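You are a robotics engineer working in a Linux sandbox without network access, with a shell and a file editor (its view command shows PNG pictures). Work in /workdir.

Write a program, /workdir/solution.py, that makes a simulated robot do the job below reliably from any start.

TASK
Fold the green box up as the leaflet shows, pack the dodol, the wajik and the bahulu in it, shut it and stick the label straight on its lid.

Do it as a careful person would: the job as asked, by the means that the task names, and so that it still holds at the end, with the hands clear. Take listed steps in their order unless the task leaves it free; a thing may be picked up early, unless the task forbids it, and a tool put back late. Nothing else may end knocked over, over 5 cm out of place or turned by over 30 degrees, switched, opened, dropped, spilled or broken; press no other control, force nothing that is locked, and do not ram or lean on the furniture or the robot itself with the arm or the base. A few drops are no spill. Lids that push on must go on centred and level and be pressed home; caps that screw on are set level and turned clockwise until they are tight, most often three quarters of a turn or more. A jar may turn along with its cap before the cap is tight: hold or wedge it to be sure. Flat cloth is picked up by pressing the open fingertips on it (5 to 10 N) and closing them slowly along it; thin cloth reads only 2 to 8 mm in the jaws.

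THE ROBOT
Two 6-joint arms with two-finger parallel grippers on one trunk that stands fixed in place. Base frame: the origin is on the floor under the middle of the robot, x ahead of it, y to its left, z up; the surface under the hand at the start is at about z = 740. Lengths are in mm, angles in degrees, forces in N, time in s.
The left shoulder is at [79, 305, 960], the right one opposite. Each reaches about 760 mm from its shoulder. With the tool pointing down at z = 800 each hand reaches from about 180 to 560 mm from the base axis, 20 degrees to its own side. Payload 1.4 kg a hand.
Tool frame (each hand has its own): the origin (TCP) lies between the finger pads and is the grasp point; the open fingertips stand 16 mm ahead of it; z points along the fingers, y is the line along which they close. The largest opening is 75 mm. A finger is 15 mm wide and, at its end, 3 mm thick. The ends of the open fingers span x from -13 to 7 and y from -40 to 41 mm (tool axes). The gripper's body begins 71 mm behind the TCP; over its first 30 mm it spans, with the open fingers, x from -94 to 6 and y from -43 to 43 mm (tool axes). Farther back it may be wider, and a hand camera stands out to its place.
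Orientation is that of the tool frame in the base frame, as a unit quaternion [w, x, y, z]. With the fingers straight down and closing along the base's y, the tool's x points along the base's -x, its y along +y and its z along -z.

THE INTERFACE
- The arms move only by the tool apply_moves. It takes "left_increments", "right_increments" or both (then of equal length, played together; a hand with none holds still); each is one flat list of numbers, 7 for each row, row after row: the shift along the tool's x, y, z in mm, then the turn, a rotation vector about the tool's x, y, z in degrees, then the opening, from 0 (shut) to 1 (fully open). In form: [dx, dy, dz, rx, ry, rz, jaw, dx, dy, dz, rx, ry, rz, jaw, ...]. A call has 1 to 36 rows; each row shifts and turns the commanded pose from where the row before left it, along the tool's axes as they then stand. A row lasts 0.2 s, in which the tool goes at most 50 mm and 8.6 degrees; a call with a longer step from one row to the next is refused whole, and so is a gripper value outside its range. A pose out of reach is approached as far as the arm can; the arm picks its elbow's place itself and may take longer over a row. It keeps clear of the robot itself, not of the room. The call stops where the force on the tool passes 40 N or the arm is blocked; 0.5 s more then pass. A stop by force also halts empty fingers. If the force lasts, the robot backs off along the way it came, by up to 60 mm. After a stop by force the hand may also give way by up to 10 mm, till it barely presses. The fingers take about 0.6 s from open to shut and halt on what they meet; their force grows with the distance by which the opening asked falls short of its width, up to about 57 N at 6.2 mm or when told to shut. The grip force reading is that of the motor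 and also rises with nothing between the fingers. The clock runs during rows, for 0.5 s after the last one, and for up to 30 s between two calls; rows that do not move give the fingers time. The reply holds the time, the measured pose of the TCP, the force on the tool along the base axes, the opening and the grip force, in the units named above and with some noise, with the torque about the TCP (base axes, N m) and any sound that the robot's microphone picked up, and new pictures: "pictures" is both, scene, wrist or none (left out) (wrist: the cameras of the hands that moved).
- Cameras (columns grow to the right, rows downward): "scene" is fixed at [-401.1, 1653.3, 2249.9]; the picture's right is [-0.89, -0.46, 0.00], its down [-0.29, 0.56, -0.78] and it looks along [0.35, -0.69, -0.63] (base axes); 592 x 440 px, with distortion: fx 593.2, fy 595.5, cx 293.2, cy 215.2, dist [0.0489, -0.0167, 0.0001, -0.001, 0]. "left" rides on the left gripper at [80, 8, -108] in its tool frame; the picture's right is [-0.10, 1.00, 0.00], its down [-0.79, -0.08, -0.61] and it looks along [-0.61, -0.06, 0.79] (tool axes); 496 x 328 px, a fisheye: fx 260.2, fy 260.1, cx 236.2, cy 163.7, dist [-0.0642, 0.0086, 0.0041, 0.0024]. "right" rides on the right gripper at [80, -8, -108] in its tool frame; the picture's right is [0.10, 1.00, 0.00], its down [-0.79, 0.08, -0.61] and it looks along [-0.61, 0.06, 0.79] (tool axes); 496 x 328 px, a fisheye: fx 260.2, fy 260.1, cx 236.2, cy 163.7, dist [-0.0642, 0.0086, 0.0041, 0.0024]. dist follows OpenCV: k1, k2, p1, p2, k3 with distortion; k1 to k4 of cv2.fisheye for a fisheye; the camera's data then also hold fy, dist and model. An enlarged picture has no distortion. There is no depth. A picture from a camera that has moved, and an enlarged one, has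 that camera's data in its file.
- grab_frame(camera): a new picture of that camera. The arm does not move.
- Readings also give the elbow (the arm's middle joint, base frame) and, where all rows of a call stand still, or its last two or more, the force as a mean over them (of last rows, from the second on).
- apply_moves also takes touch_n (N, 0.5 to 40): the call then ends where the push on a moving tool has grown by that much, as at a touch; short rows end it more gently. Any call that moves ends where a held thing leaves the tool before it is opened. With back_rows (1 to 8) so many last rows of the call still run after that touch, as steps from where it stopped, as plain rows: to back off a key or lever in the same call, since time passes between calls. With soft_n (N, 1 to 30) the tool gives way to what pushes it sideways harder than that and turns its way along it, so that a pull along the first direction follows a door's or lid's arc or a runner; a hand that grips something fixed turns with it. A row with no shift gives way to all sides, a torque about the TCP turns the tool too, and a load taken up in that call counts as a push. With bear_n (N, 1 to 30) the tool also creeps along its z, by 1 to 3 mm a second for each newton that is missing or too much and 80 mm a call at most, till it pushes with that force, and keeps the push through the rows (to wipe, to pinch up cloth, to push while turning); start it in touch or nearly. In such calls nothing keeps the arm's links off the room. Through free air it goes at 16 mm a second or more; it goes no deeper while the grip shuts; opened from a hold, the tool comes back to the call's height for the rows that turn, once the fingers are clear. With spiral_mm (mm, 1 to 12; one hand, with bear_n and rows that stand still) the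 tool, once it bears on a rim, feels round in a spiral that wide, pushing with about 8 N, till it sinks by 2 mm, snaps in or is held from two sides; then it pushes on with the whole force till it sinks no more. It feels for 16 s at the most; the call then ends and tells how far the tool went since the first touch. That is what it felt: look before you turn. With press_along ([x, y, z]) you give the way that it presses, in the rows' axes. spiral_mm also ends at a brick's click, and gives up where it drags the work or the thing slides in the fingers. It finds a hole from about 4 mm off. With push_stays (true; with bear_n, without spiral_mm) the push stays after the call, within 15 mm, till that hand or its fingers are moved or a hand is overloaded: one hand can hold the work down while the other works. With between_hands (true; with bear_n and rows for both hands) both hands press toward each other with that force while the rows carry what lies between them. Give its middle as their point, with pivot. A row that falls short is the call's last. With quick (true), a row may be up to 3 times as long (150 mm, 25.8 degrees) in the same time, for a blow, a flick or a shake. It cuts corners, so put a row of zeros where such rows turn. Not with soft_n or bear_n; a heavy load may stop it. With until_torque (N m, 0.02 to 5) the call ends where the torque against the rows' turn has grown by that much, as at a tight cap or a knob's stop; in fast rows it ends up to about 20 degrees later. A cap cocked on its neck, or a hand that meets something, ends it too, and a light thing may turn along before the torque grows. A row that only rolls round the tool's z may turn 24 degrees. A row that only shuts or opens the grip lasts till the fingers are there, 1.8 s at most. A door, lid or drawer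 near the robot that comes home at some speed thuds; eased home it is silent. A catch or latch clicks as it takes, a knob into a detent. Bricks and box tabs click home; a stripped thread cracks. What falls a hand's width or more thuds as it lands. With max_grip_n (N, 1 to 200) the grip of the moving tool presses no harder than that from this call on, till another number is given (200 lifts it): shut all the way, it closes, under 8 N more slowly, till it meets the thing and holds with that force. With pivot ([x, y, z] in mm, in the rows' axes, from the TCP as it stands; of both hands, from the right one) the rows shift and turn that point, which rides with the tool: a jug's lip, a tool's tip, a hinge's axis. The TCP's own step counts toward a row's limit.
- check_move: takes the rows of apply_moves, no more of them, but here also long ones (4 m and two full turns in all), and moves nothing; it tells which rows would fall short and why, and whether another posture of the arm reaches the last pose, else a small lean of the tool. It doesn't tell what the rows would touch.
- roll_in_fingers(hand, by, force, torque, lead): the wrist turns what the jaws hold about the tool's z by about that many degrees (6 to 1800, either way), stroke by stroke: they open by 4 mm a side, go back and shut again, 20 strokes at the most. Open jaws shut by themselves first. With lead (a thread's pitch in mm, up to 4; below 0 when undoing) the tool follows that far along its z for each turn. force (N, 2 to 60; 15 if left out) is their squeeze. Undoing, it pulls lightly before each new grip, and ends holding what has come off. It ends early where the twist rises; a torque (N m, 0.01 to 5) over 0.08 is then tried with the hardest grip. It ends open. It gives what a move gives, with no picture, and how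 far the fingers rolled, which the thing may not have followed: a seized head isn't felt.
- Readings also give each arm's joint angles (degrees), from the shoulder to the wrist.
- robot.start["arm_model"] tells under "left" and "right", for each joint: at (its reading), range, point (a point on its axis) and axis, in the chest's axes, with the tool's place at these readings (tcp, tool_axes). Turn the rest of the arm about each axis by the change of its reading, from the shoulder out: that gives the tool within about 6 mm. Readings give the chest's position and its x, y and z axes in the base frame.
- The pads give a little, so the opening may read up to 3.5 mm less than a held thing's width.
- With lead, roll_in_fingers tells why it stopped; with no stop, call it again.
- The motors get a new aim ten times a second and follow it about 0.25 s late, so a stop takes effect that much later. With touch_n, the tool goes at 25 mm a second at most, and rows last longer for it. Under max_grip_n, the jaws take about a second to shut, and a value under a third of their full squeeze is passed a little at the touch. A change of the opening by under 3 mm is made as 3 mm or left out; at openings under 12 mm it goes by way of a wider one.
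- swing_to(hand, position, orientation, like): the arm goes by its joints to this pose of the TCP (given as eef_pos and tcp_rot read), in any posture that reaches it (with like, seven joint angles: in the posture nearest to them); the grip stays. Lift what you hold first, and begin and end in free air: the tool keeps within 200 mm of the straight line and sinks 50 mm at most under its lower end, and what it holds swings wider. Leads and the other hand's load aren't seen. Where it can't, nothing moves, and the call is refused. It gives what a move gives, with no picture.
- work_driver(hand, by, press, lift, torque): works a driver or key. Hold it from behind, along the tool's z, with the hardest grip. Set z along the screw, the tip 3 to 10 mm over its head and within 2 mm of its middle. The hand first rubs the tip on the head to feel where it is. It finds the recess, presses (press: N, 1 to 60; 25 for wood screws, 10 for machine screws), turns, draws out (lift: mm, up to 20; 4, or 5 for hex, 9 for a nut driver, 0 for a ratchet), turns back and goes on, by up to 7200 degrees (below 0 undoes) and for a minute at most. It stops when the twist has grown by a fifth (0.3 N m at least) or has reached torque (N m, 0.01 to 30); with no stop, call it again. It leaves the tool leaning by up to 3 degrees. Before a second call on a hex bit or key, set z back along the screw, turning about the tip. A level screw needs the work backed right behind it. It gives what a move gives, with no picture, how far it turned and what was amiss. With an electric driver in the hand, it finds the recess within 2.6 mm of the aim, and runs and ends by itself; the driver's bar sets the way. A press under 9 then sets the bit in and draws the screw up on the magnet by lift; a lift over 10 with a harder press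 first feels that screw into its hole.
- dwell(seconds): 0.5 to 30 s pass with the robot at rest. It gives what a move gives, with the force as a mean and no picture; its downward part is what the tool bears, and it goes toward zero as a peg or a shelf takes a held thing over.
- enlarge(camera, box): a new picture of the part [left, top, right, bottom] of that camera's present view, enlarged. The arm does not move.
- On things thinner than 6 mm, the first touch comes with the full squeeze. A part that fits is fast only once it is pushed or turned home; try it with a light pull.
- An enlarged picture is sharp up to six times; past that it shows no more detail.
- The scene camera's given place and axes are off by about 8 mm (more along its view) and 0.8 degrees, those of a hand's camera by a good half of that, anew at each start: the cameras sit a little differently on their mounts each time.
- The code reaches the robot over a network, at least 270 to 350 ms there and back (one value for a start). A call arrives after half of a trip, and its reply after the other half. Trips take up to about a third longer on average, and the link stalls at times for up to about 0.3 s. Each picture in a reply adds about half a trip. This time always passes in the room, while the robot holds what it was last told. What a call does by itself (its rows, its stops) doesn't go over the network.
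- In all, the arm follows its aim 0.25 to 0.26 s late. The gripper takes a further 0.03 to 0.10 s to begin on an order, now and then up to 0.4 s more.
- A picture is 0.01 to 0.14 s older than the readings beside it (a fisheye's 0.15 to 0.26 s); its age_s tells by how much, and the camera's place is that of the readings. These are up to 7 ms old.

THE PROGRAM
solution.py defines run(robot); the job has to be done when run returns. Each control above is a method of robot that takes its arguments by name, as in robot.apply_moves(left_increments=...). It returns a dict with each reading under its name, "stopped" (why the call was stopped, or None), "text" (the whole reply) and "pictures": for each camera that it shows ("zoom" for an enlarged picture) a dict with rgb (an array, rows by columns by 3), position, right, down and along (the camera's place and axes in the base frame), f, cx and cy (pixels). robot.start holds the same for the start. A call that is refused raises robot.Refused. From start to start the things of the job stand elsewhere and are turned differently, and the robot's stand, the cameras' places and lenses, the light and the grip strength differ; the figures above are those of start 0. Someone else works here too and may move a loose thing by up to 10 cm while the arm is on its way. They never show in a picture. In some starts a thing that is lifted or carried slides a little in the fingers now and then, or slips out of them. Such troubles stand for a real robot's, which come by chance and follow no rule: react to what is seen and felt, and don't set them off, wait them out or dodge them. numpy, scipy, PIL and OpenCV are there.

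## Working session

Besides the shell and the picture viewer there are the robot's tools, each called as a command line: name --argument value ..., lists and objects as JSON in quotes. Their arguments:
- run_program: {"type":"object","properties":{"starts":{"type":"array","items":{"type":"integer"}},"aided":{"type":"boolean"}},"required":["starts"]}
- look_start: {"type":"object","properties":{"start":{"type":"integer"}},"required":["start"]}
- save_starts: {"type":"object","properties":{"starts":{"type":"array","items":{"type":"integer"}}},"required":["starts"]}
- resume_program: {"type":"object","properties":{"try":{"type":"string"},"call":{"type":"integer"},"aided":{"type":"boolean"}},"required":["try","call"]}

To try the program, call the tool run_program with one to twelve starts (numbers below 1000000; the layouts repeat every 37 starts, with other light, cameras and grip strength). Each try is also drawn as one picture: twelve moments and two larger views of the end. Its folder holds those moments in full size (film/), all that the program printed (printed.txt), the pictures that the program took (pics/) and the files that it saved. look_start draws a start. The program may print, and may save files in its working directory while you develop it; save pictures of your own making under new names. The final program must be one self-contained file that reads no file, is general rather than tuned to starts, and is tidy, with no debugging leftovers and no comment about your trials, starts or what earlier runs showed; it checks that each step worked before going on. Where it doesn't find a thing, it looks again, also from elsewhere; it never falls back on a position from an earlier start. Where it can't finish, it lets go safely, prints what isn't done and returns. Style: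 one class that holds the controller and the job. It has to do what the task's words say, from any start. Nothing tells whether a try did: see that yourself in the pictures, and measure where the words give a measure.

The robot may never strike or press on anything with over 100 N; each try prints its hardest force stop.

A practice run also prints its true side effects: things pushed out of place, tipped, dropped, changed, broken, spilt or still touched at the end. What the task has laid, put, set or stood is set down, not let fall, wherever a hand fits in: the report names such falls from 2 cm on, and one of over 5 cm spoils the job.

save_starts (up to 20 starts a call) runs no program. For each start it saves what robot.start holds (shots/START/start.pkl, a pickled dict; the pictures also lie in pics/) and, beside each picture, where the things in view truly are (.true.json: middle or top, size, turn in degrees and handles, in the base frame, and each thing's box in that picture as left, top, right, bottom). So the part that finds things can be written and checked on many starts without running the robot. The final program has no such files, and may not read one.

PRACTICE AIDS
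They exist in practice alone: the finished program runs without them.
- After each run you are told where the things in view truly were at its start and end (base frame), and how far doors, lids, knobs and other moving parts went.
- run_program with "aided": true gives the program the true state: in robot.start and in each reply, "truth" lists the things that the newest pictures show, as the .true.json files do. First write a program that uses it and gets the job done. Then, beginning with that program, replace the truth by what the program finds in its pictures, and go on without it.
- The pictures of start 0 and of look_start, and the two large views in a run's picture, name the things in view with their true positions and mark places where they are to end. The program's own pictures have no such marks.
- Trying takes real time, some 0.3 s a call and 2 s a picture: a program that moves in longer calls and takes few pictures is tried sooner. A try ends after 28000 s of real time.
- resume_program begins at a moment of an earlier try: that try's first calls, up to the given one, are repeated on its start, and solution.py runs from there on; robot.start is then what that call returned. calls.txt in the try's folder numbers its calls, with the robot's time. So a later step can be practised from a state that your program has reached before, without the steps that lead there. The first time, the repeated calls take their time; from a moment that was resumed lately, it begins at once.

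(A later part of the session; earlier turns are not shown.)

```bash
cd /workdir; cat src/50_pack.py
```

```text
    # ---------------------------------------------------------------- packing

    @staticmethod
    def sweet_grips():
        """The poses of a hand on a sweet, and their costs."""
        lean, offset = choices(GRIP_LEANS, GRIP_OFFSETS)
        return placed(spin(Z, 90) @ spin(Y, 180 + lean), np.c_[0 * lean, offset, 3 + 0 * lean],
                      np.c_[-6.3 * np.sign(lean), 0 * lean, 0 * lean]), abs(lean) / 4 + abs(offset) / 3

    def sweet_step(self, title, name, places, costs, jaws, grips=None):
        """A hand comes down to a sweet at one of some places (box frame), changes its opening and goes up again."""
        poses, grip_costs = self.sweet_grips()
        k, grip = choices(range(len(places)), range(len(poses)) if grips is None else grips)
        goals = places[k] @ poses[grip]
        lifts = ((0, -36, 92), (0, -4, 72), (0, -2, 24)) if title == "put" else ((0, 0, 55), (0, 0, 24))
        ways = [to(shift(lift) @ goals, step=20) for lift in lifts]
        step = self.step(f"{title} the {name}", self.put, costs[k] + grip_costs[grip], (name, *self.packed),
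                         above=[dict(ways[0], jaw=jaws[0])], near=ways[1:], down=[to(goals, step=8)],
                         jaw=[to(jaw=jaws[1], rows=2)], up=[dict(way) for way in ways[::-1]])
        step.grips, step.name, step.places, step.down = grip, name, places[k], goals
        return step

    def takes(self, name, grips=None, askew=False):
        """The jobs that take a sweet off the table, the best first. Askew, the fingers turn it as they close."""
        yaw, roll = choices((0, 16, -16, 32, -32), (0, 9, -9)) if askew else np.zeros((2, 1))
        turns = pose(spin(Z, yaw) @ spin(Y, roll), np.outer(abs(roll) / 2.6, Z))
        places = inv(self.box) @ self.things[name][1] @ np.vstack([turns, pose(spin(Z, 180)) @ turns])
        step = self.sweet_step("take", name, places, np.tile(abs(yaw) / 2 + abs(roll), 2), (OPEN if askew else 68, SWEET[0]), grips)
        return sorted((job for h in HANDS for job in self.variants(step, h, self.box, 0, 60)), key=lambda job: job.cost)

    def take(self, job):
        """Takes a sweet with a light grip, after a last look at it from above."""
        h, name = job.hand, job.step.name
        planned = self.things[name][1]
        self.approach(job)
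        view = self.shoot(h)
        seen = view.found.get(name)
        if seen is None and self.sweet_at(view, name, carry(planned, np.outer((-34, -27, 27, 34), Y) + SWEET * Z)).sum() > 1:
            seen = planned
        if seen is None or norm(seen[:3, 3] - planned[:3, 3]) > 20:
            raise Snag(f"the {name} is not where it was")
        turn = wrap(2 * (heading(seen) - heading(planned))) / 2
        job.place = planar(*seen[:2, 3], heading(planned) + turn) @ inv(planned) @ self.box
        for phase in ("near", "down"):
            self.play(job, phase)
            self.settle(h)
        self.arms[h].load = 40
        self.play(job, "jaw", max_grip_n=SWEET_GRIP)
        self.await_jaws(h)
        self.note(name, None)
        self.check_grip(h, name)
        self.play(job, "up")
        self.check_grip(h, name)

    def nudge_step(self, name, side, end):
        """Shut fingers push a sweet's long side, in the middle or at one end, to where it is easier to take."""
        place, shoulder = self.things[name][1], self.arms["left"].points[0]
        shares = np.array([0, 0.25, 0.5, 0.75, 1])
        moves = swing(-17 * end * Y, Z, 60 * side * end * shares) if end else shift(np.outer(shares, -70 * side * X))
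        start, after = (carry(inv(place @ move), shoulder)[:2] for move in moves[[0, -1]])
        turns, tilts = uprights((20, 36, 50, 58))
        turns = spin(Z, np.degrees(np.arctan2(start[1], start[0]))) @ turns
        balls, radii = carry(pose(turns, 8 * Z), self.fingers[:, :3]), self.fingers[:, 3]
        out = SWEET[0] / 2 + np.where(balls[..., 2] - radii < SWEET[2], radii - side * balls[..., 0], 0).max(1).clip(max=13)
        goals = inv(self.box) @ place @ pose(turns, carry(moves, np.c_[side * out, 29 * end + 0 * out, 8 + 0 * out]))
        clear = shift((inv(self.box) @ place)[:3, 0] * side * 7) @ goals[0]
        costs = tilts / 12 + out / 8 + max(norm(after) - 560, 260 - norm(after), 0) / 2 + abs(unit(after)[0]) * (8 if norm(after) < 625 else -12)
        step = self.step("push the " + name, self.nudge, costs, (name,), above=[to(shift(0, 0, 40) @ clear, jaw=0)], near=[to(clear, step=12)],
                         push=[to(goal, step=9) for goal in goals], leave=[to(shift(0, 0, 50) @ goals[-1])])
        step.name, step.aim = name, place @ moves[-1]
        return step if norm(after) < max(norm(start), 610) else None

    def free_sweet(self, name):
        """Pushes a sweet that can't be taken as it lies, or moves the box away from it."""
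        steps = [self.nudge_step(name, side, end) for side in (1, -1) for end in (1, 0, -1)]
        jobs = [self.arrange(step, self.box) for step in steps if step]
        if any(jobs):
            return self.nudge(min(filter(None, jobs), key=lambda job: job.step.costs[job.hand][job.index]))
        self.obstacles[name] = block(self.things[name][1], np.array([170, 170, 200]))
        self.advance([(0, self.spread_step(0))], move=True)

    def nudge(self, job):
        self.approach(job)
        self.play(job, "near", max_grip_n=200)
        self.settle(job.hand)
        self.play(job, "push")
        self.note(job.step.name, job.step.aim)
        self.play(job, "leave")

    def check_grip(self, h, name):
        if not SWEET[0] - 8 < self.width(h) < SWEET[0] + 5:
            self.arms[h].load = 0
            raise Snag(f"the {name} is not in the fingers")

    def sweet_at(self, view, name, points):
        """Whether a view shows a sweet's wrapper at each of some points."""
        return sample(np.float32(self.wrappers(view)[name]), project(view.camera, carry(inv(self.eye(view)), points)), 0) > 0.5

    def slipped(self, job, view):
        """How far the sweet has slid along itself in the fingers, from where its nearer end is seen."""
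        h, step = job.hand, job.step
        sweet = self.where(h) @ inv(step.down[job.index]) @ step.places[job.index]
        way = np.sign(carry(inv(sweet), self.eye(view)[:3, 3])[1])
        offs = np.arange(-18.0, 19)
        height = SWEET[2] * (abs(carry(inv(sweet), self.eye(view)[:3, 3])[1]) < SWEET[1] / 2)
        seen = self.sweet_at(view, step.name, carry(sweet, np.outer(way * (SWEET[1] / 2 + offs), Y) + height * Z))
        return sweet[:3, 1] * way * (offs[seen].max() + 0.5 if seen.any() else 0)

    def put(self, job):
        """Sets down the sweet that a hand carries."""
        h, a = job.hand, self.arms[job.hand]
        self.begin(job)
        self.check_grip(h, job.step.name)
        job.place = shift(-self.slipped(job, self.shoot(h)) * (1, 1, 0)) @ job.place
        self.play(job, "near")
        self.settle(h)
        self.check_grip(h, job.step.name)
        self.play(job, "down")
        self.move({h: to(force=-1.5 * Z, rows=2)})
        self.note(job.step.name, job.place @ job.step.places[job.index] @ shift(0, 0, -job.step.places[job.index, 2, 3]))
        a.load = 0
        self.play(job, "jaw")
        self.play(job, "up")

    def put_step(self, name, places, costs, takes=None):
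        """The step that sets a sweet down at one of some places: with any grip, or with those by which it can be taken."""
        grips = takes and sorted({job.step.grips[job.index] for job in takes})
        step = self.sweet_step("put", name, np.vstack([places, places @ pose(spin(Z, 180))]), np.tile(costs, 2), (SWEET[0], SWEET[0] + 7), grips)
        for h in HANDS if takes else ():
            step.gaps[h][~np.isin(step.grips, [job.step.grips[job.index] for job in takes if job.hand == h])] = -1
        return step

    def free_spots(self, grips):
        """Poses (box frame) on the free table at which the left hand can take a sweet with one of some grips, and their costs."""
        x, y, yaw = choices(np.arange(self.table_edge + 80, 540, 40), range(100, 520, 40), range(0, 360, 24))
        places = planar(x, y, yaw)
        blocks = [*self.obstacles.values(), *self.box_slabs().values(), block(self.box, np.array([200, 110, 3]))]
        room = np.min([box_distance(carry(inv(frame), places[:, :3, 3] + 30 * Z), low - 200 * Z, high) for frame, low, high in blocks], 0)
        q, spare = self.motor_angles("left", places[:, None] @ self.sweet_grips()[0][grips])
        k = np.flatnonzero((room > 55) & (spare.max(1) > 8))
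        k = k[self.room(self.body("left", q[k, spare[k].argmax(1)], OPEN)) > 8]
        costs = self.random.uniform(0, 8, len(k)) - np.minimum(room[k], 130) / 4 - np.minimum(spare[k].max(1), 20) / 2
        best = np.argsort(costs)[:24]
        return inv(self.box) @ places[k[best]], costs[best]

    def shift_sweet(self, take, put, grips):
        """Takes a sweet and sets it down. If that fails with it still held, sets it down on the table."""
        try:
            self.take(take)
            put.step.run(put)
        except Snag as snag:
            if self.arms[take.hand].load:
                with suppress(Snag):
                    self.check_grip(take.hand, take.step.name)
            self.recover(snag)
            self.inspect(take.hand, {})
            for step in (put.step, self.put_step(take.step.name, *self.free_spots(grips), [take])) * 2:
                step.gaps[take.hand][step.grips != take.step.grips[take.index]], step.gaps[OTHER[take.hand]][:] = -1, -1
                job = self.arms[take.hand].load and self.arrange(step, self.box)
                with suppress(Snag):
                    job and self.put(job)

    def spread_step(self, x):
        """Shut fingers go down between the sweets and open, to make room for one more in the middle."""
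        y, flip, lean = choices((4, -4, -12), (1, -1), (0, 14, -14, 24, -24, 32, -32))
        goals = placed(spin(Z, 90 * flip) @ spin(Y, 180 + lean), np.c_[0 * y, y, 8 + 0 * y], np.c_[-6.3 * np.sign(lean), 0 * y, 0 * y])
        return self.step("make room", self.play_all, abs(lean) / 4 + abs(y - 4), tuple(SWEETS), above=[to(shift(x, -24, 80) @ goals, jaw=OPEN)],
                         near=[to(jaw=0, rows=3), to(shift(x, -4, 60) @ goals), to(shift(x, 0, 22) @ goals, step=25)],
                         down=[to(shift(x, 0, 0) @ goals, step=8)],
                         spread=[to(shift(x * (ROOM - jaw) / ROOM, 0, 0) @ goals, jaw=jaw, rows=2) for jaw in (20, 32, 44, ROOM)],
                         leave=[to(jaw=40, rows=2), to(shift(0, -4, 60) @ goals), to(shift(0, -24, 80) @ goals)])

    def play_all(self, job):
        self.begin(job)
        for phase in list(job.step.phases)[1:]:
            self.play(job, phase, max_grip_n=200)
            if phase == "near":
                self.settle(job.hand)

    def pack(self, name):
        """One try at bringing a sweet into the box, or a step toward it. Tells whether it was there already."""
        if name in self.packed:
            return True
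        if self.packed:
            self.view_inside()
        xs = np.arange(-34.0, 35)
        ends = [carry(spot, np.outer((-42, 0, 42), Y))[:, 0] for other, spot in self.packed.items() if other != name]
        room = np.min([abs(xs[:, None] - end).min(1) - SWEET[0] / 2 for end in ends] or [99 - xs], 0)
        x, room = xs[room.argmax()], room.max()
        if 6 < room < 27.5 and self.failures.get("make room", 0) < 3:
            self.advance([(0, self.spread_step(x))])
            return
        self.seek(name)
        if name in self.packed:
            return
        slot = planar(x, 2, 0, 2 * HALF_CARD + SWEET[2] * (room < 26))[None]
        step = self.put_step(name, slot, np.zeros(1))
        grips = np.unique(step.grips[step.gaps["left"] >= min(step.gaps["left"].max(), 1)])
        takes = self.takes(name, grips)
        step = takes and self.put_step(name, slot, np.zeros(1), takes)
        put = step and self.arrange(step, self.box)
        if takes and not put:
            return self.advance([(0, step)], move=True)
        if not put:
            takes = self.takes(name) or self.takes(name, askew=True)
            put = takes and self.arrange(self.put_step(name, *self.free_spots(grips), takes[:12]), self.box)
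        if not put:
            return self.free_sweet(name)
        take = next(job for job in takes if job.hand == put.hand and job.step.grips[job.index] == put.step.grips[put.index])
        self.shift_sweet(take, put, grips)
        self.seek(name)

    # ---------------------------------------------------------------- shutting

    def squeeze_step(self, name, handle, yaw, peak):
        """One finger sweeps a flap of the upright lid round and squeezes it toward the lid, which the other finger backs.

        The other hand steadies the lid by another of its flaps.
        """
        panel, rest, lid = self.panels[name], self.angles[name], self.folded()["lid"]
        spots, leans = ((0, 24, -24, 48, -48), (0, 14, -14, 28, -28)) if name == "tuck" else ((178 * panel.axis[1],), (40, 30, 48, 55, 20))
        spot, flip, lean = choices(spots, (1, -1), leans)
        x, costs = panel.axis * flip[:, None], abs(lean - leans[0]) / 5 - spot * (panel.axis @ self.panels[handle].way) / 3 * (name == "tuck")
        lean = lean * np.where(x[:, 1] > 0.5, -1, 1)
        turns = spin(panel.axis, -yaw) @ aimed(-panel.way * cos(lean[:, None]) + x * sin(lean[:, None]), x)
        after = self.set_by(rest, peak, FLAP_TIME)

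        def at(a, share=1.0, clear=0, back=0, radius=44, **more):
            frame, wide = self.folded({name: a})[name], max(a, 90)
            jaw = radius * max(sin(wide) / cos(yaw), sin(wide + yaw)) + 3 + (peak - wide) / 10
            tip = np.c_[-6.3 * np.sign(lean), np.sign(turns[:, 2, 1]) * (jaw / 2 + 2.7 * max(cos(a), 0)), 0 * flip]
            point = carry(frame, (panel.hinge + radius * panel.way + panel.axis * spot[:, None]) * (1, 1, 0) - clear * Z)
            force = frame[:3, 2] * (1, a < 100, 1) * share * self.moment(name, a if share == 1 else peak) / radius
            return to(placed(lid[:3, :3] @ turns, point, tip) @ shift(0, 0, -back), jaw=jaw, at=tip, force=force, angles={name: a}, **more)

        angles = [a for a in (15, 30, 45, 60, 75, 90, 105, 120, 134) if rest + 6 < a < peak - 6]
        step = self.step(
            f"bend {name} at {yaw} by {handle}", self.push, costs, (name, "lid"), True,
            above=[at(rest, 0, 15, 65)], over=[at(rest, 0, 15)] + [at(a, rows=1 + (a > 100)) for a in (rest, *angles, peak)],
            leave=[at(after + (peak - after) * t, t, radius=38 - 6 * t, rows=3) for t in (0.72, 0.35, 0)]
            + [at(after - 6, 0, 8, radius=38), at(after - 6, 0, 8, 60)])
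        step.holds, step.after, step.disturbs = dict(over=FLAP_TIME), {name: after}, ["lid", handle]
        spots, depth = ((10, -10, 35, -35, 58, -58), 38) if handle == "tuck" else ((160 * self.panels[handle].axis[1],), 20)
        ways, _, costs = self.pinch_ways(handle, spots, (0, 14, -14, 28, -28, 42, -42, 55, -55), self.angles[handle], depth, True)
        step.holders, step.hold = self.step("hold", None, costs, (handle,), above=ways[:1], on=[dict(ways[1], angles={name: 125})]), 3.0 if name == "tuck" else 1.0
        return step

    def tuck_step(self, peak):
        """A hand pinches the tuck of the upright lid and turns it over, pressing the box to the table through the lid."""
        rests = {name: self.angles[name] for name in ("lid", "tuck")}
        start, lid = max(rests["tuck"], 0), max(rests["lid"] - 5, 0)
        ways, grip, costs = self.pinch_ways("tuck", (0, 30, -30, 52, -52, 66, -66), (0, 20, -20, 38, -38, 48, -48, 56, -56, 64, -64, 72, -72, 80, -80), start, 26)
        rest = self.set_by(start, peak, FLAP_TIME)

        def at(a):
            return self.linked("tuck", grip, {"lid": lid, "tuck": a}, rests, PINCH_PRESS)

        step = self.step("fold the tuck", self.fold, costs + (TUCK_PEAK - peak) / 2, ("tuck", "lid"), above=ways[:1], pinch=ways[1:],
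                         over=[at(a) for a in np.linspace(start, peak, 9)[1:]], back=[at(a) for a in np.linspace(peak, rest + 8, 4)[1:]],
                         leave=self.letting_go("tuck", grip, {"lid": lid, "tuck": rest + 8}))
        step.seconds, step.after, step.disturbs = FLAP_TIME, {"tuck": rest}, ["lid"]
        return step

    def shut_step(self, heel, bent):
        """The front finger pushes the tuck down till the jaws hold tuck and lid as a wedge. The hand swings the wedge over
        till the tuck's end is behind the front wall and lets the tuck go, and the rear finger pushes the lid home."""
        spot, flip, lean = choices((0, 24, -24, 48, -48), (1, -1), (0, 14, -14, 28, -28))
        x, costs = X * flip[:, None], abs(lean) / 4 + abs(spot) / 8
        upright = aimed(-Z * cos(lean[:, None]) + x * sin(lean[:, None]), x)
        start, rest, corner = self.angles["lid"], self.angles["tuck"], self.panels["tuck"].hinge * Y
        first, caught = np.clip(start, 28, 48), max(rest + 12, 100)

        def at(angles, tilt, point, finger, jaw, force, **more):
            tip = np.c_[-6.3 * np.sign(lean), finger * np.sign(upright[:, 1, 1]) * jaw / 2, 0 * lean]
            return to(placed(spin(X, tilt) @ upright, point + X * spot[:, None], tip), jaw=jaw, at=tip, force=force, angles=angles, **more)

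        def on_tuck(lid, tuck, clear=0, up=0, **more):
            angles = {"lid": lid, "tuck": tuck}
            frames = self.folded(angles)
            front, rear, normal = carry(frames["tuck"], corner + 43 * Y), carry(frames["lid"], corner - heel * Y), frames["lid"][:3, 2]
            tilt = max(np.degrees(np.arctan2(*(rear - front)[:0:-1])), -14)
            jaw = (rear - front) @ normal / (spin(X, tilt) @ Y @ normal) + clear
            push = frames["tuck"][:3, 2] * self.moment("tuck", tuck) / 43 if clear else normal * self.moment("lid", lid) / 90 - Z * 1.2
            return at(angles, tilt, front + up * Z, -1, min(jaw, OPEN), push, **more)

        def on_lid(lid, back, tilt=0, jaw=OPEN, up=0, press=0.8, **more):
            point = carry(self.folded({"lid": lid})["lid"], corner - back * Y)
            return at({"lid": lid, "tuck": 90 + (90 - lid) * 0.7}, tilt, point + up * Z, 1, jaw, -Z * press, **more)

        above = on_tuck(start, rest, OPEN, 55)
        step = self.step(
            "shut the lid", self.shut, costs, ("lid", "tuck"), above=[above], near=[on_tuck(start, rest, OPEN, 12)],
            over=[on_tuck(start + (first - start) * t, rest + (caught - rest) * t ** 1.5, 12 - 9 * t, rows=2) for t in (0, 0.25, 0.5, 0.75, 1)],
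            down=[on_tuck(max(lid, first), np.interp(lid, (first, first + 16), (caught, bent)) if lid < 52 else bent, rows=2)
                  for lid in (32, 37, 42, 47, 52, 57, 62, 66)],
            home=[on_lid(67, heel, 13, 56, rows=3), on_lid(69, heel - 4, rows=3), on_lid(80, 34, rows=3), on_lid(90, 26, press=3.5, rows=4), to(rows=2)],
            press=[on_lid(90, 26, press=LID_PRESS, rows=4)], leave=[on_lid(90, 26, press=0, rows=4), on_lid(90, 26, up=70, press=0)],
            away=[dict(above, angles={"lid": 45})])
        step.after, step.disturbs, tuck = {"lid": 90}, ["tuck"], self.set_by(rest, bent, 6)
        step.mishaps = [{"lid": lid, "tuck": tuck if lid < 60 else 90 + (90 - lid) * 0.7} for lid in (15, 30, 46, 66, 78)]
        return step

    def shut(self, job):
        h = job.hand
        self.begin(job)
        for phase in ("near", "over", "down", "home"):
            self.play(job, phase, max_grip_n=200)
            if phase in ("near", "over"):
                self.settle(h)
        self.clicks = 0
        if self.where(h)[2, 3] < self.arms[h].goal[2, 3] + 7:
            self.angles["tuck"] = 90
            self.play(job, "press")
            self.wait(2 if self.clicks else FLAP_TIME)
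        self.play(job, "leave")
        self.play(job, "away")

    def press_step(self, title, points, force):
        """Shut fingertips press straight down on some points, one after the other."""
        turns, tilts = uprights()
        ways = []
        for point in points:
            ways += [to(pose(turns, point + 9 * Z), force=0 * Z, rows=2), to(pose(turns, point), force=-2 * Z),
                     to(force=-force * Z, rows=2), to(rows=2), to(pose(turns, point + 9 * Z), force=0 * Z, rows=2)]
        return self.step(title, self.play_all, tilts / 3, tuple(self.panels), above=[to(pose(turns, points[0] + 70 * Z), jaw=OPEN)],
                         near=[to(jaw=0, rows=3), to(pose(turns, points[0] + 15 * Z))], press=ways,
                         leave=[to(pose(turns, points[-1] + 70 * Z))])

    def shut_lid(self):
        """One try at shutting the lid, at a place where it can then be labelled. Tells whether it was shut already."""
        a = self.angles
        if a["lid"] > 86:
            return True
        steps = []
        if a["lid"] < 20:
            steps = [(abs(yaw) / 10, self.squeeze_step(side + " wing", "tuck", yaw, 148))
                     for side in HANDS if a[side + " wing"] < 81 for yaw in (0, 18, -18)]
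            steps = steps or [(abs(yaw) / 10, self.squeeze_step("tuck", side + " wing", yaw, TUCK_PEAK))
                              for side in HANDS if a["tuck"] < 52 for yaw in (0, 15, -15)]
        if a["lid"] > 64 and not self.failures.get("press the lid home"):
            steps = [(0, self.press_step("press the lid home", [LID - 40 * Y + x * X for x in (0, 55, -55)], 15))]
            steps[0][1].after = {"lid": 90}
        if not steps:
            bent, lay = 138 + min(a["lid"], 40) / 5, self.lay_step(self.peels())
            steps = [(abs(heel - 48), self.shut_step(heel, bent)) for heel in (48, 52, 44)]
            for _, step in steps:
                step.needs = [lay]
            self.failures.pop("press the lid home", 0)
        self.advance(steps)

    # ---------------------------------------------------------------- labelling

    @staticmethod
    def label_grips(places):
        """Poses of a hand that holds the end of a label at some places; their slopes, and which finger is below."""
        k, slope, flip = choices(range(len(places)), (45, 35, 55, 65), (1, -1))
        turns = aimed(Y * cos(slope[:, None]) - Z * sin(slope[:, None]), X * flip[:, None])
        return places[k], pose(turns, -LABEL_GRIP * Y), slope, flip

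    def peel_step(self):
        """A hand pinches the end of the label that stands out from the feeder, and draws the label off."""
        places, grips, slopes, flips = self.label_grips((inv(self.box) @ self.things["label"][1])[None])
        step = self.step("peel the label", self.peel, abs(slopes - 40) / 2, ("label", "feeder"),
                         above=[to(places @ grips @ shift(0, 0, -60), jaw=44)], near=[to(places @ grips @ shift(0, 0, -25))],
                         on=[to(places @ grips)], pinch=[to(jaw=22, rows=2), to(places @ grips @ shift(0, 0, -1), jaw=0, rows=4)],
                         off=[to(places @ shift(0, -back, up) @ grips, step=6) for back, up in ((6, 8), (18, 30), (30, 85))])
        step.flips = flips
        return step

    def peels(self):
        step = self.peel_step()
        return sorted((job for h in HANDS for job in self.variants(step, h, self.box, 0, 8)), key=lambda job: job.cost)

    def peel(self, job):
        h = job.hand
        self.approach(job)
        for phase in ("near", "on"):
            self.play(job, phase)
            self.settle(h)
        self.play(job, "pinch", max_grip_n=200)
        self.play(job, "off")

    def lay_step(self, peels, middle=LID):
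        """The label's free end is set on the lid and the rest lowered after it; the other hand holds it while the fingers leave."""
        places, grips, slopes, flips = self.label_grips(planar(*middle[:2], np.array([0, 180]), middle[2]))
        free = LABEL[1] / 2 + LABEL_GRIP

        def at(angle, up=0, back=0, jaw=0, **more):
            lifts = np.c_[0 * slopes, LABEL_DRAG + free * (1 - cos(angle)) - back + jaw / 2 * sin(slopes),
                          free * sin(angle) + up + (3 + jaw / 2) * cos(slopes)]
            return to(places @ shift(lifts) @ grips, jaw=jaw, **more)

        step = self.step("lay the label", self.lay, abs(slopes - 45) / 2, tuple(self.panels), True,
                         above=[at(slopes, 40, angles={"lid": 90, "tuck": 90})], near=[at(slopes, 12)],
                         down=[at(slopes * share, step=6) for share in (1, 0.75, 0.5, 0.25, 0)] + [to(force=-2 * Z, rows=2)],
                         leave=[at(0 * slopes, 1, 0, 20, force=0 * Z, rows=3), at(0 * slopes, 3, 34, 20, step=5), at(0 * slopes, 60, 50, 20)])
        step.spots, step.hold = [middle + (x, y, 0) for x in (0, 16, -16) for y in (-32, -22, 22, 32)], 7.0
        step.held_from = -4
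        for h in HANDS:
            step.gaps[h][~np.isin(flips, [job.step.flips[job.index] for job in peels if job.hand == h])] = -1
        step.flips = flips
        return step

    def lay(self, job):
        self.begin(job)
        self.play(job, "near")
        self.settle(job.hand)
        self.play(job, "down")
        with suppress(Snag):
            self.hold(job)
        self.play(job, "leave")
        self.end(job)

    def label_on_lid(self, middle=LID):
        """The label's pose in the box frame, if it is seen lying on the lid."""
        view = self.view_of("right", self.box @ shift(middle), np.r_[LABEL * 1.5, 0], (190, 260))
        if view and self.look("right", view):
            place = self.spot_label(view, carry(self.box, middle), 45, True)
            return None if place is None else inv(self.box) @ place
        return None

    def stick_label(self, middle=LID):
        """One try at taking the label to the lid and rubbing it on. Tells whether it is there."""
        self.seek_label()
        peels = self.peels()
        lay = self.arrange(self.lay_step(peels, middle), self.box)
        if not lay:
            raise Snag("the label can't be brought to the lid")
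        self.peel(next(job for job in peels if job.hand == lay.hand and job.step.flips[job.index] == lay.step.flips[lay.index]))
        self.lay(lay)
        place = self.label_on_lid(middle)
        if place is not None:
            spots = carry(place, [(x, y, 0) for x, y in ((0, 0), (-19, 29), (19, 29), (19, 0), (19, -29), (-19, -29), (-19, 0))])
            self.advance([(0, self.press_step("press the label on", spots, 7))])
        return place is not None
```

```bash
cd /workdir; cat src/30_plan.py
```

```text
    # ---------------------------------------------------------------- choosing how to do a step

    def step(self, title, run, costs, touch=(), held=False, **phases):
        """A step in the box frame. Its waypoints hold one pose for each of its variants."""
        last = dict(force=np.zeros(3), at=np.zeros(3), angles={})
        for way in sum(phases.values(), []):
            way.update({k: v for k, v in last.items() if way.get(k) is None})
            last = {k: way[k] for k in ("goal", "jaw", "force", "at", "angles")}
        ways = sum(phases.values(), [])
        ways = ways[:1] + [b for a, b in zip(ways, ways[1:]) if b["goal"] is not a["goal"] or b["jaw"] != a["jaw"]]
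        s = SimpleNamespace(title=title, run=run, phases=phases, touch=touch, held=held, holders=None, variety=2 + 4 * held,
                            after={}, disturbs=(), mishaps=(), needs=(), spots=None, hold=HOLD, held_from=0, lag=None,
                            goals=np.stack([way["goal"] for way in ways], 1),
                            slabs=[self.slabs(way["angles"]) for way in ways],
                            jaws=np.tile([float(way["jaw"]) for way in ways], (len(costs), 1)),
                            forces=np.array([way["force"] for way in ways], float),
                            at=np.stack([np.broadcast_to(way["at"], (len(costs), 3)) for way in ways], 1))
        s.gaps = {h: np.min([self.gap(self.hand_balls(h, s.goals[:, k], s.jaws[:, k]), slabs, touch)
                             for k, slabs in enumerate(s.slabs)], 0) for h in HANDS}
        s.costs = {h: costs - np.minimum(s.gaps[h], 8) for h in HANDS}
        return s

    def holders(self, step):
        """The ways in which fingertips, shut or spread, can press the box to the table while a step is done."""
        if step.holders is None:
            spots = step.spots or [(x, y, 2 * HALF_CARD) for x in (-152, -120, -80, -45, -15, 15, 45, 80, 120, 152) for y in (-36, -16, 0, 16, 36)]
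            grips = [(0, tilt, jaw) for tilt in (0, 14, -14, 27, -27) for jaw in (45, 70)] + [(0, 0, 0)]
            grips += [(tilt * sin(way), tilt * cos(way), 0) for tilt in (14, 27, 39) for way in range(0, 360, 45)]
            spot, roll, grip = choices(range(len(spots)), range(0, 360, 30), range(len(grips)))
            places, tilts, jaws = np.array(spots)[spot], np.array(grips)[grip] * (1, 1, 0), np.array(grips)[grip, 2]
            at = np.c_[-6.3 * np.sign(tilts[:, 1].round()), 2.7 * np.sign(tilts[:, 0].round()), 0 * jaws]
            goals, on_top = placed(spin(Z, roll) @ spin(Y, 180) @ spin(tilts, -1.0), places, at), places[:, 2] > WALL
            span = abs(goals[:, :2, 1]) * jaws[:, None] / 2
            left, right = (86 if any(h + " outer" in slabs for slabs in step.slabs) else 155 for h in HANDS)
            good = ((places[:, :2] - span > (-left, -47)) & (places[:, :2] + span < (right, 47))).all(1)
            gaps = np.where(jaws == 0 if step.spots else good, 99.0, 0)
            slabs = {(name, slab[0].round().tobytes()): slab for s in step.slabs[::2] for name, slab in s.items()}
            for key in list(slabs)[::-1]:
                k = np.flatnonzero(gaps > 2)
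                balls = self.hand_balls("left", shift(Z * 12 * on_top[k, None]) @ goals[k], jaws[k])
                gaps[k] = np.minimum(gaps[k], self.gap(balls, {key: slabs[key]}))
            good = gaps > 2
            costs = norm(tilts) / 5 * (1 + 2 * on_top) + 4 * on_top + abs(places[:, 1]) / 14 - np.minimum(gaps, 8)
            step.holders = SimpleNamespace(
                variety=8, touch=(), lag=None, goals=np.stack([shift(0, 0, 40) @ goals, goals], 1)[good],
                slabs=[step.slabs[0], slabs], jaws=np.c_[jaws, jaws][good], forces=np.array([0 * Z, -step.hold * Z]),
                at=np.stack([at, at], 1)[good], gaps=dict.fromkeys(HANDS, gaps[good]), costs=dict.fromkeys(HANDS, costs[good]))
        return step.holders

    def variants(self, step, h, place, margin, count, bias=None):
        """Some of the variants of a step that a hand can do with the box at a place, the best first."""
        index = np.flatnonzero(step.gaps[h] > 0)
        for keys in ([0], [len(step.forces) // 2, -1], slice(None)):
            if not len(index):
                return []
            q, spare = self.motor_angles(h, place @ step.goals[index][:, keys])
            good = (spare.min(1) > 2 + margin / 2) & (abs(np.diff(q, axis=1)).max((1, 2), initial=0) < 200)
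            index, q, spare = index[good], q[good], spare[good].min(1)
        costs = step.costs[h][index] - np.minimum(spare, 10)
        ranks = costs + self.random.uniform(0, step.variety, len(costs))
        if bias is not None:
            ranks += bias[index]
        order, found = np.argsort(ranks), []
        for part in np.split(order, range(count, len(order), count))[:4]:
            if len(found) >= count / 2 or not len(part):
                break
            push = self.torques(self.arms[h], q[part], step.forces @ place[:3, :3].T, step.at[index[part]])
            body = self.body(h, q[part], step.jaws[index[part]], push)
            room = self.room(body, step.touch).min(1)
            if step.lag:
                room = np.minimum(room, step.lag - self.lag(self.arms[h], q[part], push).max(1))
            arm = carry(inv(place), body[:, :, 1, len(self.hand):])
            for k, slabs in enumerate(step.slabs):
                for frame, low, high in slabs.values():
                    room = np.minimum(room, box_distance(carry(inv(frame), arm[:, k]), low, high).min(1) - 42)
            found += [SimpleNamespace(step=step, hand=h, index=index[v], body=body[i], holder=None,
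                                      cost=costs[v] - min(room[i], 15)) for i, v in enumerate(part) if room[i] > margin]
        return sorted(found, key=lambda job: job.cost)

    def arrange(self, step, place, margin=0):
        """The best way to do a step with the box at a place, or None. One of the steps that it needs must be possible too."""
        jobs = []
        for h in HANDS:
            found = self.variants(step, h, place, margin, 12)[:12]
            if found and step.held:
                spots = self.holders(step).goals[:, 1]
                twists = np.array([abs(np.cross(step.goals[job.index, :, :3, 3] - spots[:, None, :3, 3], drag(step.forces))[..., 2]).max(1)
                                   for job in found])
                twists = np.maximum(twists - 3 * step.holders.jaws[:, 0] + 3 * abs(spots[:, 1, 3]) * (spots[:, 2, 3] < 20), 0)
                twists = twists / 25 + 199 * (twists > TWIST)
                middle = np.mean([job.body[:, 1, len(self.fingers):len(self.hand)] for job in found], (0, 1, 2))
                away = np.minimum(norm(carry(place @ spots, (-30, 0, -130)) - middle), 260)
                holders = [holder for bias in (twists.min(0) - away / 8, -away / 4)
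                           for holder in self.variants(step.holders, OTHER[h], place, margin, 24, bias)[:24]]
                if not holders:
                    continue
                bodies = np.array([holder.body[1] for holder in holders])[:, None]
                for job, twist in zip(found, twists):
                    gaps = self.apart(job.body[step.held_from::3], bodies).min(1)
                    costs = (np.array([holder.cost + twist[holder.index] for holder in holders])
                             - np.minimum(gaps, 15) + 199 * (gaps < margin))
                    job.holder, job.cost = holders[costs.argmin()], job.cost + costs.min()
                found = [job for job in found if job.cost < 110 and self.apart(job.body[step.held_from:, None], job.holder.body[:2]).min() > margin]
            jobs += found
        if jobs and step.needs and not any(self.arrange(later, place, margin + 3) for later in step.needs):
            return None
        return min(jobs, key=lambda job: job.cost, default=None)

    def prospects(self, step, places):
        """For many places of the box, the reach that the arms have to spare for a step at best."""
        best = np.full(len(places), -99.0)
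        for h in HANDS:
            index = self.random.permutation(np.flatnonzero(step.gaps[h] > 0))[:30]
            k, v = choices(range(len(places)), index)
            spare, count = np.full(len(k), 99.0), len(step.forces)
            for key in (count * 2 // 3, 0, count // 2, count - 1):
                if len(k):
                    goals = places[k] @ step.goals[v, key]
                    trunk = box_distance(carry(goals, self.hand[-8:, :3]), *PLATE).min(-1) - 45
                    spare = np.min([spare, self.motor_angles(h, goals)[1], trunk], 0)
                    k, v, spare = k[spare > 4], v[spare > 4], spare[spare > 4]
            np.maximum.at(best, k, spare)
        return np.minimum(best, np.max([self.prospects(later, places) for later in step.needs], 0)) if step.needs else best

    # ---------------------------------------------------------------- doing a step

    def approach(self, job):
        job.place, job.slip, job.holding = self.box, np.eye(4), False
        self.reach(job.hand, self.box @ job.step.goals[job.index, 0], job.step.jaws[job.index, 0], job.body)

    def begin(self, job):
        """Brings a hand to its step, with a last look at the box from where it is done."""
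        h, planned, angles = job.hand, self.box, dict(self.angles)
        self.approach(job)
        view = self.shoot(h)
        fit = self.look(h, view=view)
        job.place = self.eye(view) @ inv(fit.eye) if fit else self.box
        if (norm(carry(job.place, self.edges.points) - carry(planned, self.edges.points)).max() > 25
                or any(abs(self.angles[name] - angles[name]) > 10 for name in job.step.after)):
            raise Snag("the box is not as it was")
        self.touched = True

    def hold(self, job):
        """Presses the box to the table with the other hand, which may pinch a panel for that."""
        holder = job.holder
        holder.above, goal = self.box @ holder.step.goals[holder.index, :2]
        self.travel(holder.hand, holder.above, holder.step.jaws[holder.index, 0])
        ways = ([goal, to(rows=2), to(jaw=0, rows=4)] if holder.step.touch else
                [shift(0, 0, 7) @ goal, to(goal, force=-3 * Z, at=holder.step.at[holder.index, 1], rows=2)])
        self.move({holder.hand: ways + [to(force=-job.step.hold * Z, rows=2)]}, 15, max_grip_n=200)
        job.holding = True

    def play(self, job, phase, **options):
        """Does one phase of a step, or some waypoints. The holder pushes back, and a pinching hand keeps the box from turning about it."""
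        ways = [dict(way, goal=job.place @ way["goal"][job.index] @ job.slip, force=job.place[:3, :3] @ way["force"],
                     at=np.broadcast_to(way["at"], (len(way["goal"]), 3))[job.index])
                for way in (job.step.phases[phase] if isinstance(phase, str) else phase)]
        plans = {job.hand: ways}
        if job.holding:
            spot = self.arms[job.holder.hand].goal[:3, 3]
            for way in ways if "pinch" in job.step.phases else ():
                way["twist"] = 0.75 * np.cross(spot - way["goal"][:3, 3], way["force"])[2]
            plans[job.holder.hand] = [to(force=-job.step.hold * Z - drag(row[1][:3]) / 2)
                                      for row in self.expand(job.hand, ways, 14)]
        self.move(plans, 14, **options)

    def bend(self, job):
        """Plays the phases that bend creases, holding where told, and lets go."""
        for phase, seconds in job.step.holds.items():
            self.play(job, phase)
            if seconds:
                self.settle(job.hand, within=2.5)
                self.wait(seconds)
        self.play(job, "leave")
        self.end(job)

    def end(self, job):
        if job.holding:
            holder = job.holder
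            self.move({holder.hand: [to(force=0 * Z, rows=2), to(jaw=holder.step.jaws[holder.index, 0], rows=2), holder.above]}, 20)

    def recover(self, snag):
        """Lets go after a step that went wrong and draws both hands back."""
        print("trying again:", snag)
        for h in HANDS:
            with suppress(Snag):
                if not self.arms[h].load:
                    self.move({h: to(force=0 * Z, jaw=max(self.width(h), 30), rows=3)}, max_grip_n=200)
                    self.resync(h)
        for h in sorted(HANDS, key=lambda h: -self.arms[h].goal[2, 3]):
            a, other = self.arms[h], self.stance(OTHER[h])
            if a.load or (self.gap(self.stance(h)[1], self.box_slabs()) > 25 and a.goal[2, 3] > TABLE + 50):
                continue
            aside = unit((a.goal - self.arms[OTHER[h]].goal)[:3, 3] * (1, 1, 0))
            ways = np.array([a.goal @ shift(0, 0, -50), shift(0, 0, 45) @ a.goal @ shift(0, 0, -30), shift(0, 0, 60) @ a.goal,
                             shift(aside * 25 + Z * 55) @ a.goal])
            q, spare = self.motor_angles(h, ways)
            body = self.body(h, q, a.jaw)
            spare = np.min([spare, self.apart(body, other), self.room(body), 0 * spare], 0)
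            with suppress(Snag):
                self.move({h: ways[spare.argmax()]}, 12)
        self.touched = True

    # ---------------------------------------------------------------- moving the box

    def box_room(self, places):
        """What the box has to spare from each thing about it and from the table's edge, at these places."""
        poses = np.array(list(self.folded().values()))[self.edges.panel]
        points = (poses[:, :3, :3] @ self.edges.points[..., None])[..., 0] + poses[:, :3, 3]
        points = points[np.unique((points / 24).round(), axis=0, return_index=True)[1]]
        points = points[norm(np.maximum(abs(points[:, :2] - (0, 40)) - (70, 60), 0)) > 0].astype(np.float32)
        gaps = [box_distance(carry((inv(frame) @ places).astype(np.float32), points), *np.float32([low, high])).min(-1) - 12
                for frame, low, high in (*self.obstacles.values(), (np.eye(4), *PLATE))]
        floor = carry(places, np.c_[self.panels["floor"].outline, np.zeros(4)])
        weight = carry(places, points.mean(0))[..., 0]
        return np.stack([*gaps, floor[..., 0].min(-1) - self.table_edge - 5, weight - self.table_edge - 80], -1)

    def slide_map(self):
        """A grid of places for the box, how far it has to slide to each, and each one's predecessor on the way."""
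        middle = np.array([0, 50 * cos(min(self.angles["back"], 90)), 0])
        x, y, yaw = *carry(self.box, middle)[:2], heading(self.box)
        axes = (x + 20 * np.arange(-((x - 200) // 20), 1 + max(540 - x, 0) // 20),
                y + 20 * np.arange(-(max(y + 180, 0) // 20), 1 + max(180 - y, 0) // 20), yaw + 8.0 * np.arange(-16, 17))
        grid = np.stack(choices(*axes), -1)
        places, start = planar(*grid.T) @ shift(-middle), norm(grid - (x, y, yaw)).argmin()
        room = np.vstack([self.box_room(part) for part in np.array_split(places, 12)])
        free = np.flatnonzero((room >= np.minimum(room[start] - 2, 0)).all(1))
        room = room[free].min(1)
        i, j = cKDTree(grid[free] / (20, 20, 8)).query_pairs(1.8, output_type="ndarray").T
        lengths = norm((grid[free[i]] - grid[free[j]]) * (1, 1, 2)) * (1 + np.clip(12 - room[i], 0, 30) / 12)
        far, before = dijkstra(coo_matrix((lengths, (i, j)), (len(free),) * 2), False, np.searchsorted(free, start), True)
        return places[free], far + 3 * np.clip(15 - room, 0, 30), before

    def slide_job(self, grips, way):
        """The best of some grips with which a hand can take the box along a way, or along most of it."""
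        jobs = []
        for job in grips:
            h = job.hand
            q, spare = self.motor_angles(h, way @ job.step.goals[job.index, -2:, None])
            body = self.body(h, q[0], 40)
            jumps = abs(np.diff(q[0], axis=0, prepend=q[0, :1])).max(1)
            ends = np.cumprod((spare[0] > 3) & (jumps < 100) & (self.room(body) > 0)) * (spare[1] > 2)
            count = np.flatnonzero(ends).max(initial=0) + 1
            if count > 1:
                jobs.append(SimpleNamespace(**{**vars(job), "body": np.concatenate([job.body, body[:count]]), "way": way[:count]}))
                if count == len(way):
                    break
        return max(jobs, key=lambda job: len(job.way), default=None)

    def shift_for(self, steps):
        """A job that slides the box to where some of these steps can be done, or toward such a place."""
        grips = sorted((job for step in self.handles() for h in HANDS for job in self.variants(step, h, self.box, 0, 30)),
                       key=lambda job: job.cost)
        if not grips:
            return None
        places, far, before = self.slide_map()
        some = np.flatnonzero(np.isfinite(far) & (before >= 0))
        some = some[np.argsort(self.random.exponential(1, len(some)) * (far[some] + 100) ** 2)[:260]]
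        if not len(some):
            return None
        spare = np.array([self.prospects(step, places[some]) for step in steps])
        aims = np.array([next(iter(step.after), step.title) for step in steps])
        worth = sum(np.where(spare[aims == aim].max(0) > 4, 120 + 4 * np.minimum(spare[aims == aim].max(0), 20), 0) for aim in set(aims))
        jobs, tries = [], 0
        for k in np.argsort(far[some] - worth):
            hopeful = [step for step, margin in zip(steps, spare[:, k]) if margin > 4]
            tries += len(hopeful)
            if any(self.arrange(step, places[some[k]], 5) for step in hopeful):
                path = [some[k]]
                while before[path[0]] >= 0:
                    path.insert(0, before[path[0]])
                job = self.slide_job(grips, places[path])
                if job and len(job.way) == len(path):
                    return job
                jobs += [(len(path) - 1.3 * len(job.way), job)] if job else []
            if len(jobs) > 5 or tries > 150:
                break
        return min(jobs, key=lambda pair: pair[0])[1] if jobs else None

    def slide(self, job):
        self.begin(job)
        self.pinch(job)
        grip = job.step.phases["pinch"][-1]["goal"][job.index] @ job.slip
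        self.move({job.hand: [to(place @ grip, force=-1.5 * Z) for place in job.way[1:]] + [to(rows=2)]}, 16)
        job.place = job.way[-1]
        self.box_places.append(np.r_[job.place[:2, 3], heading(job.place)])
        self.adjust()
        self.play(job, "leave")
```

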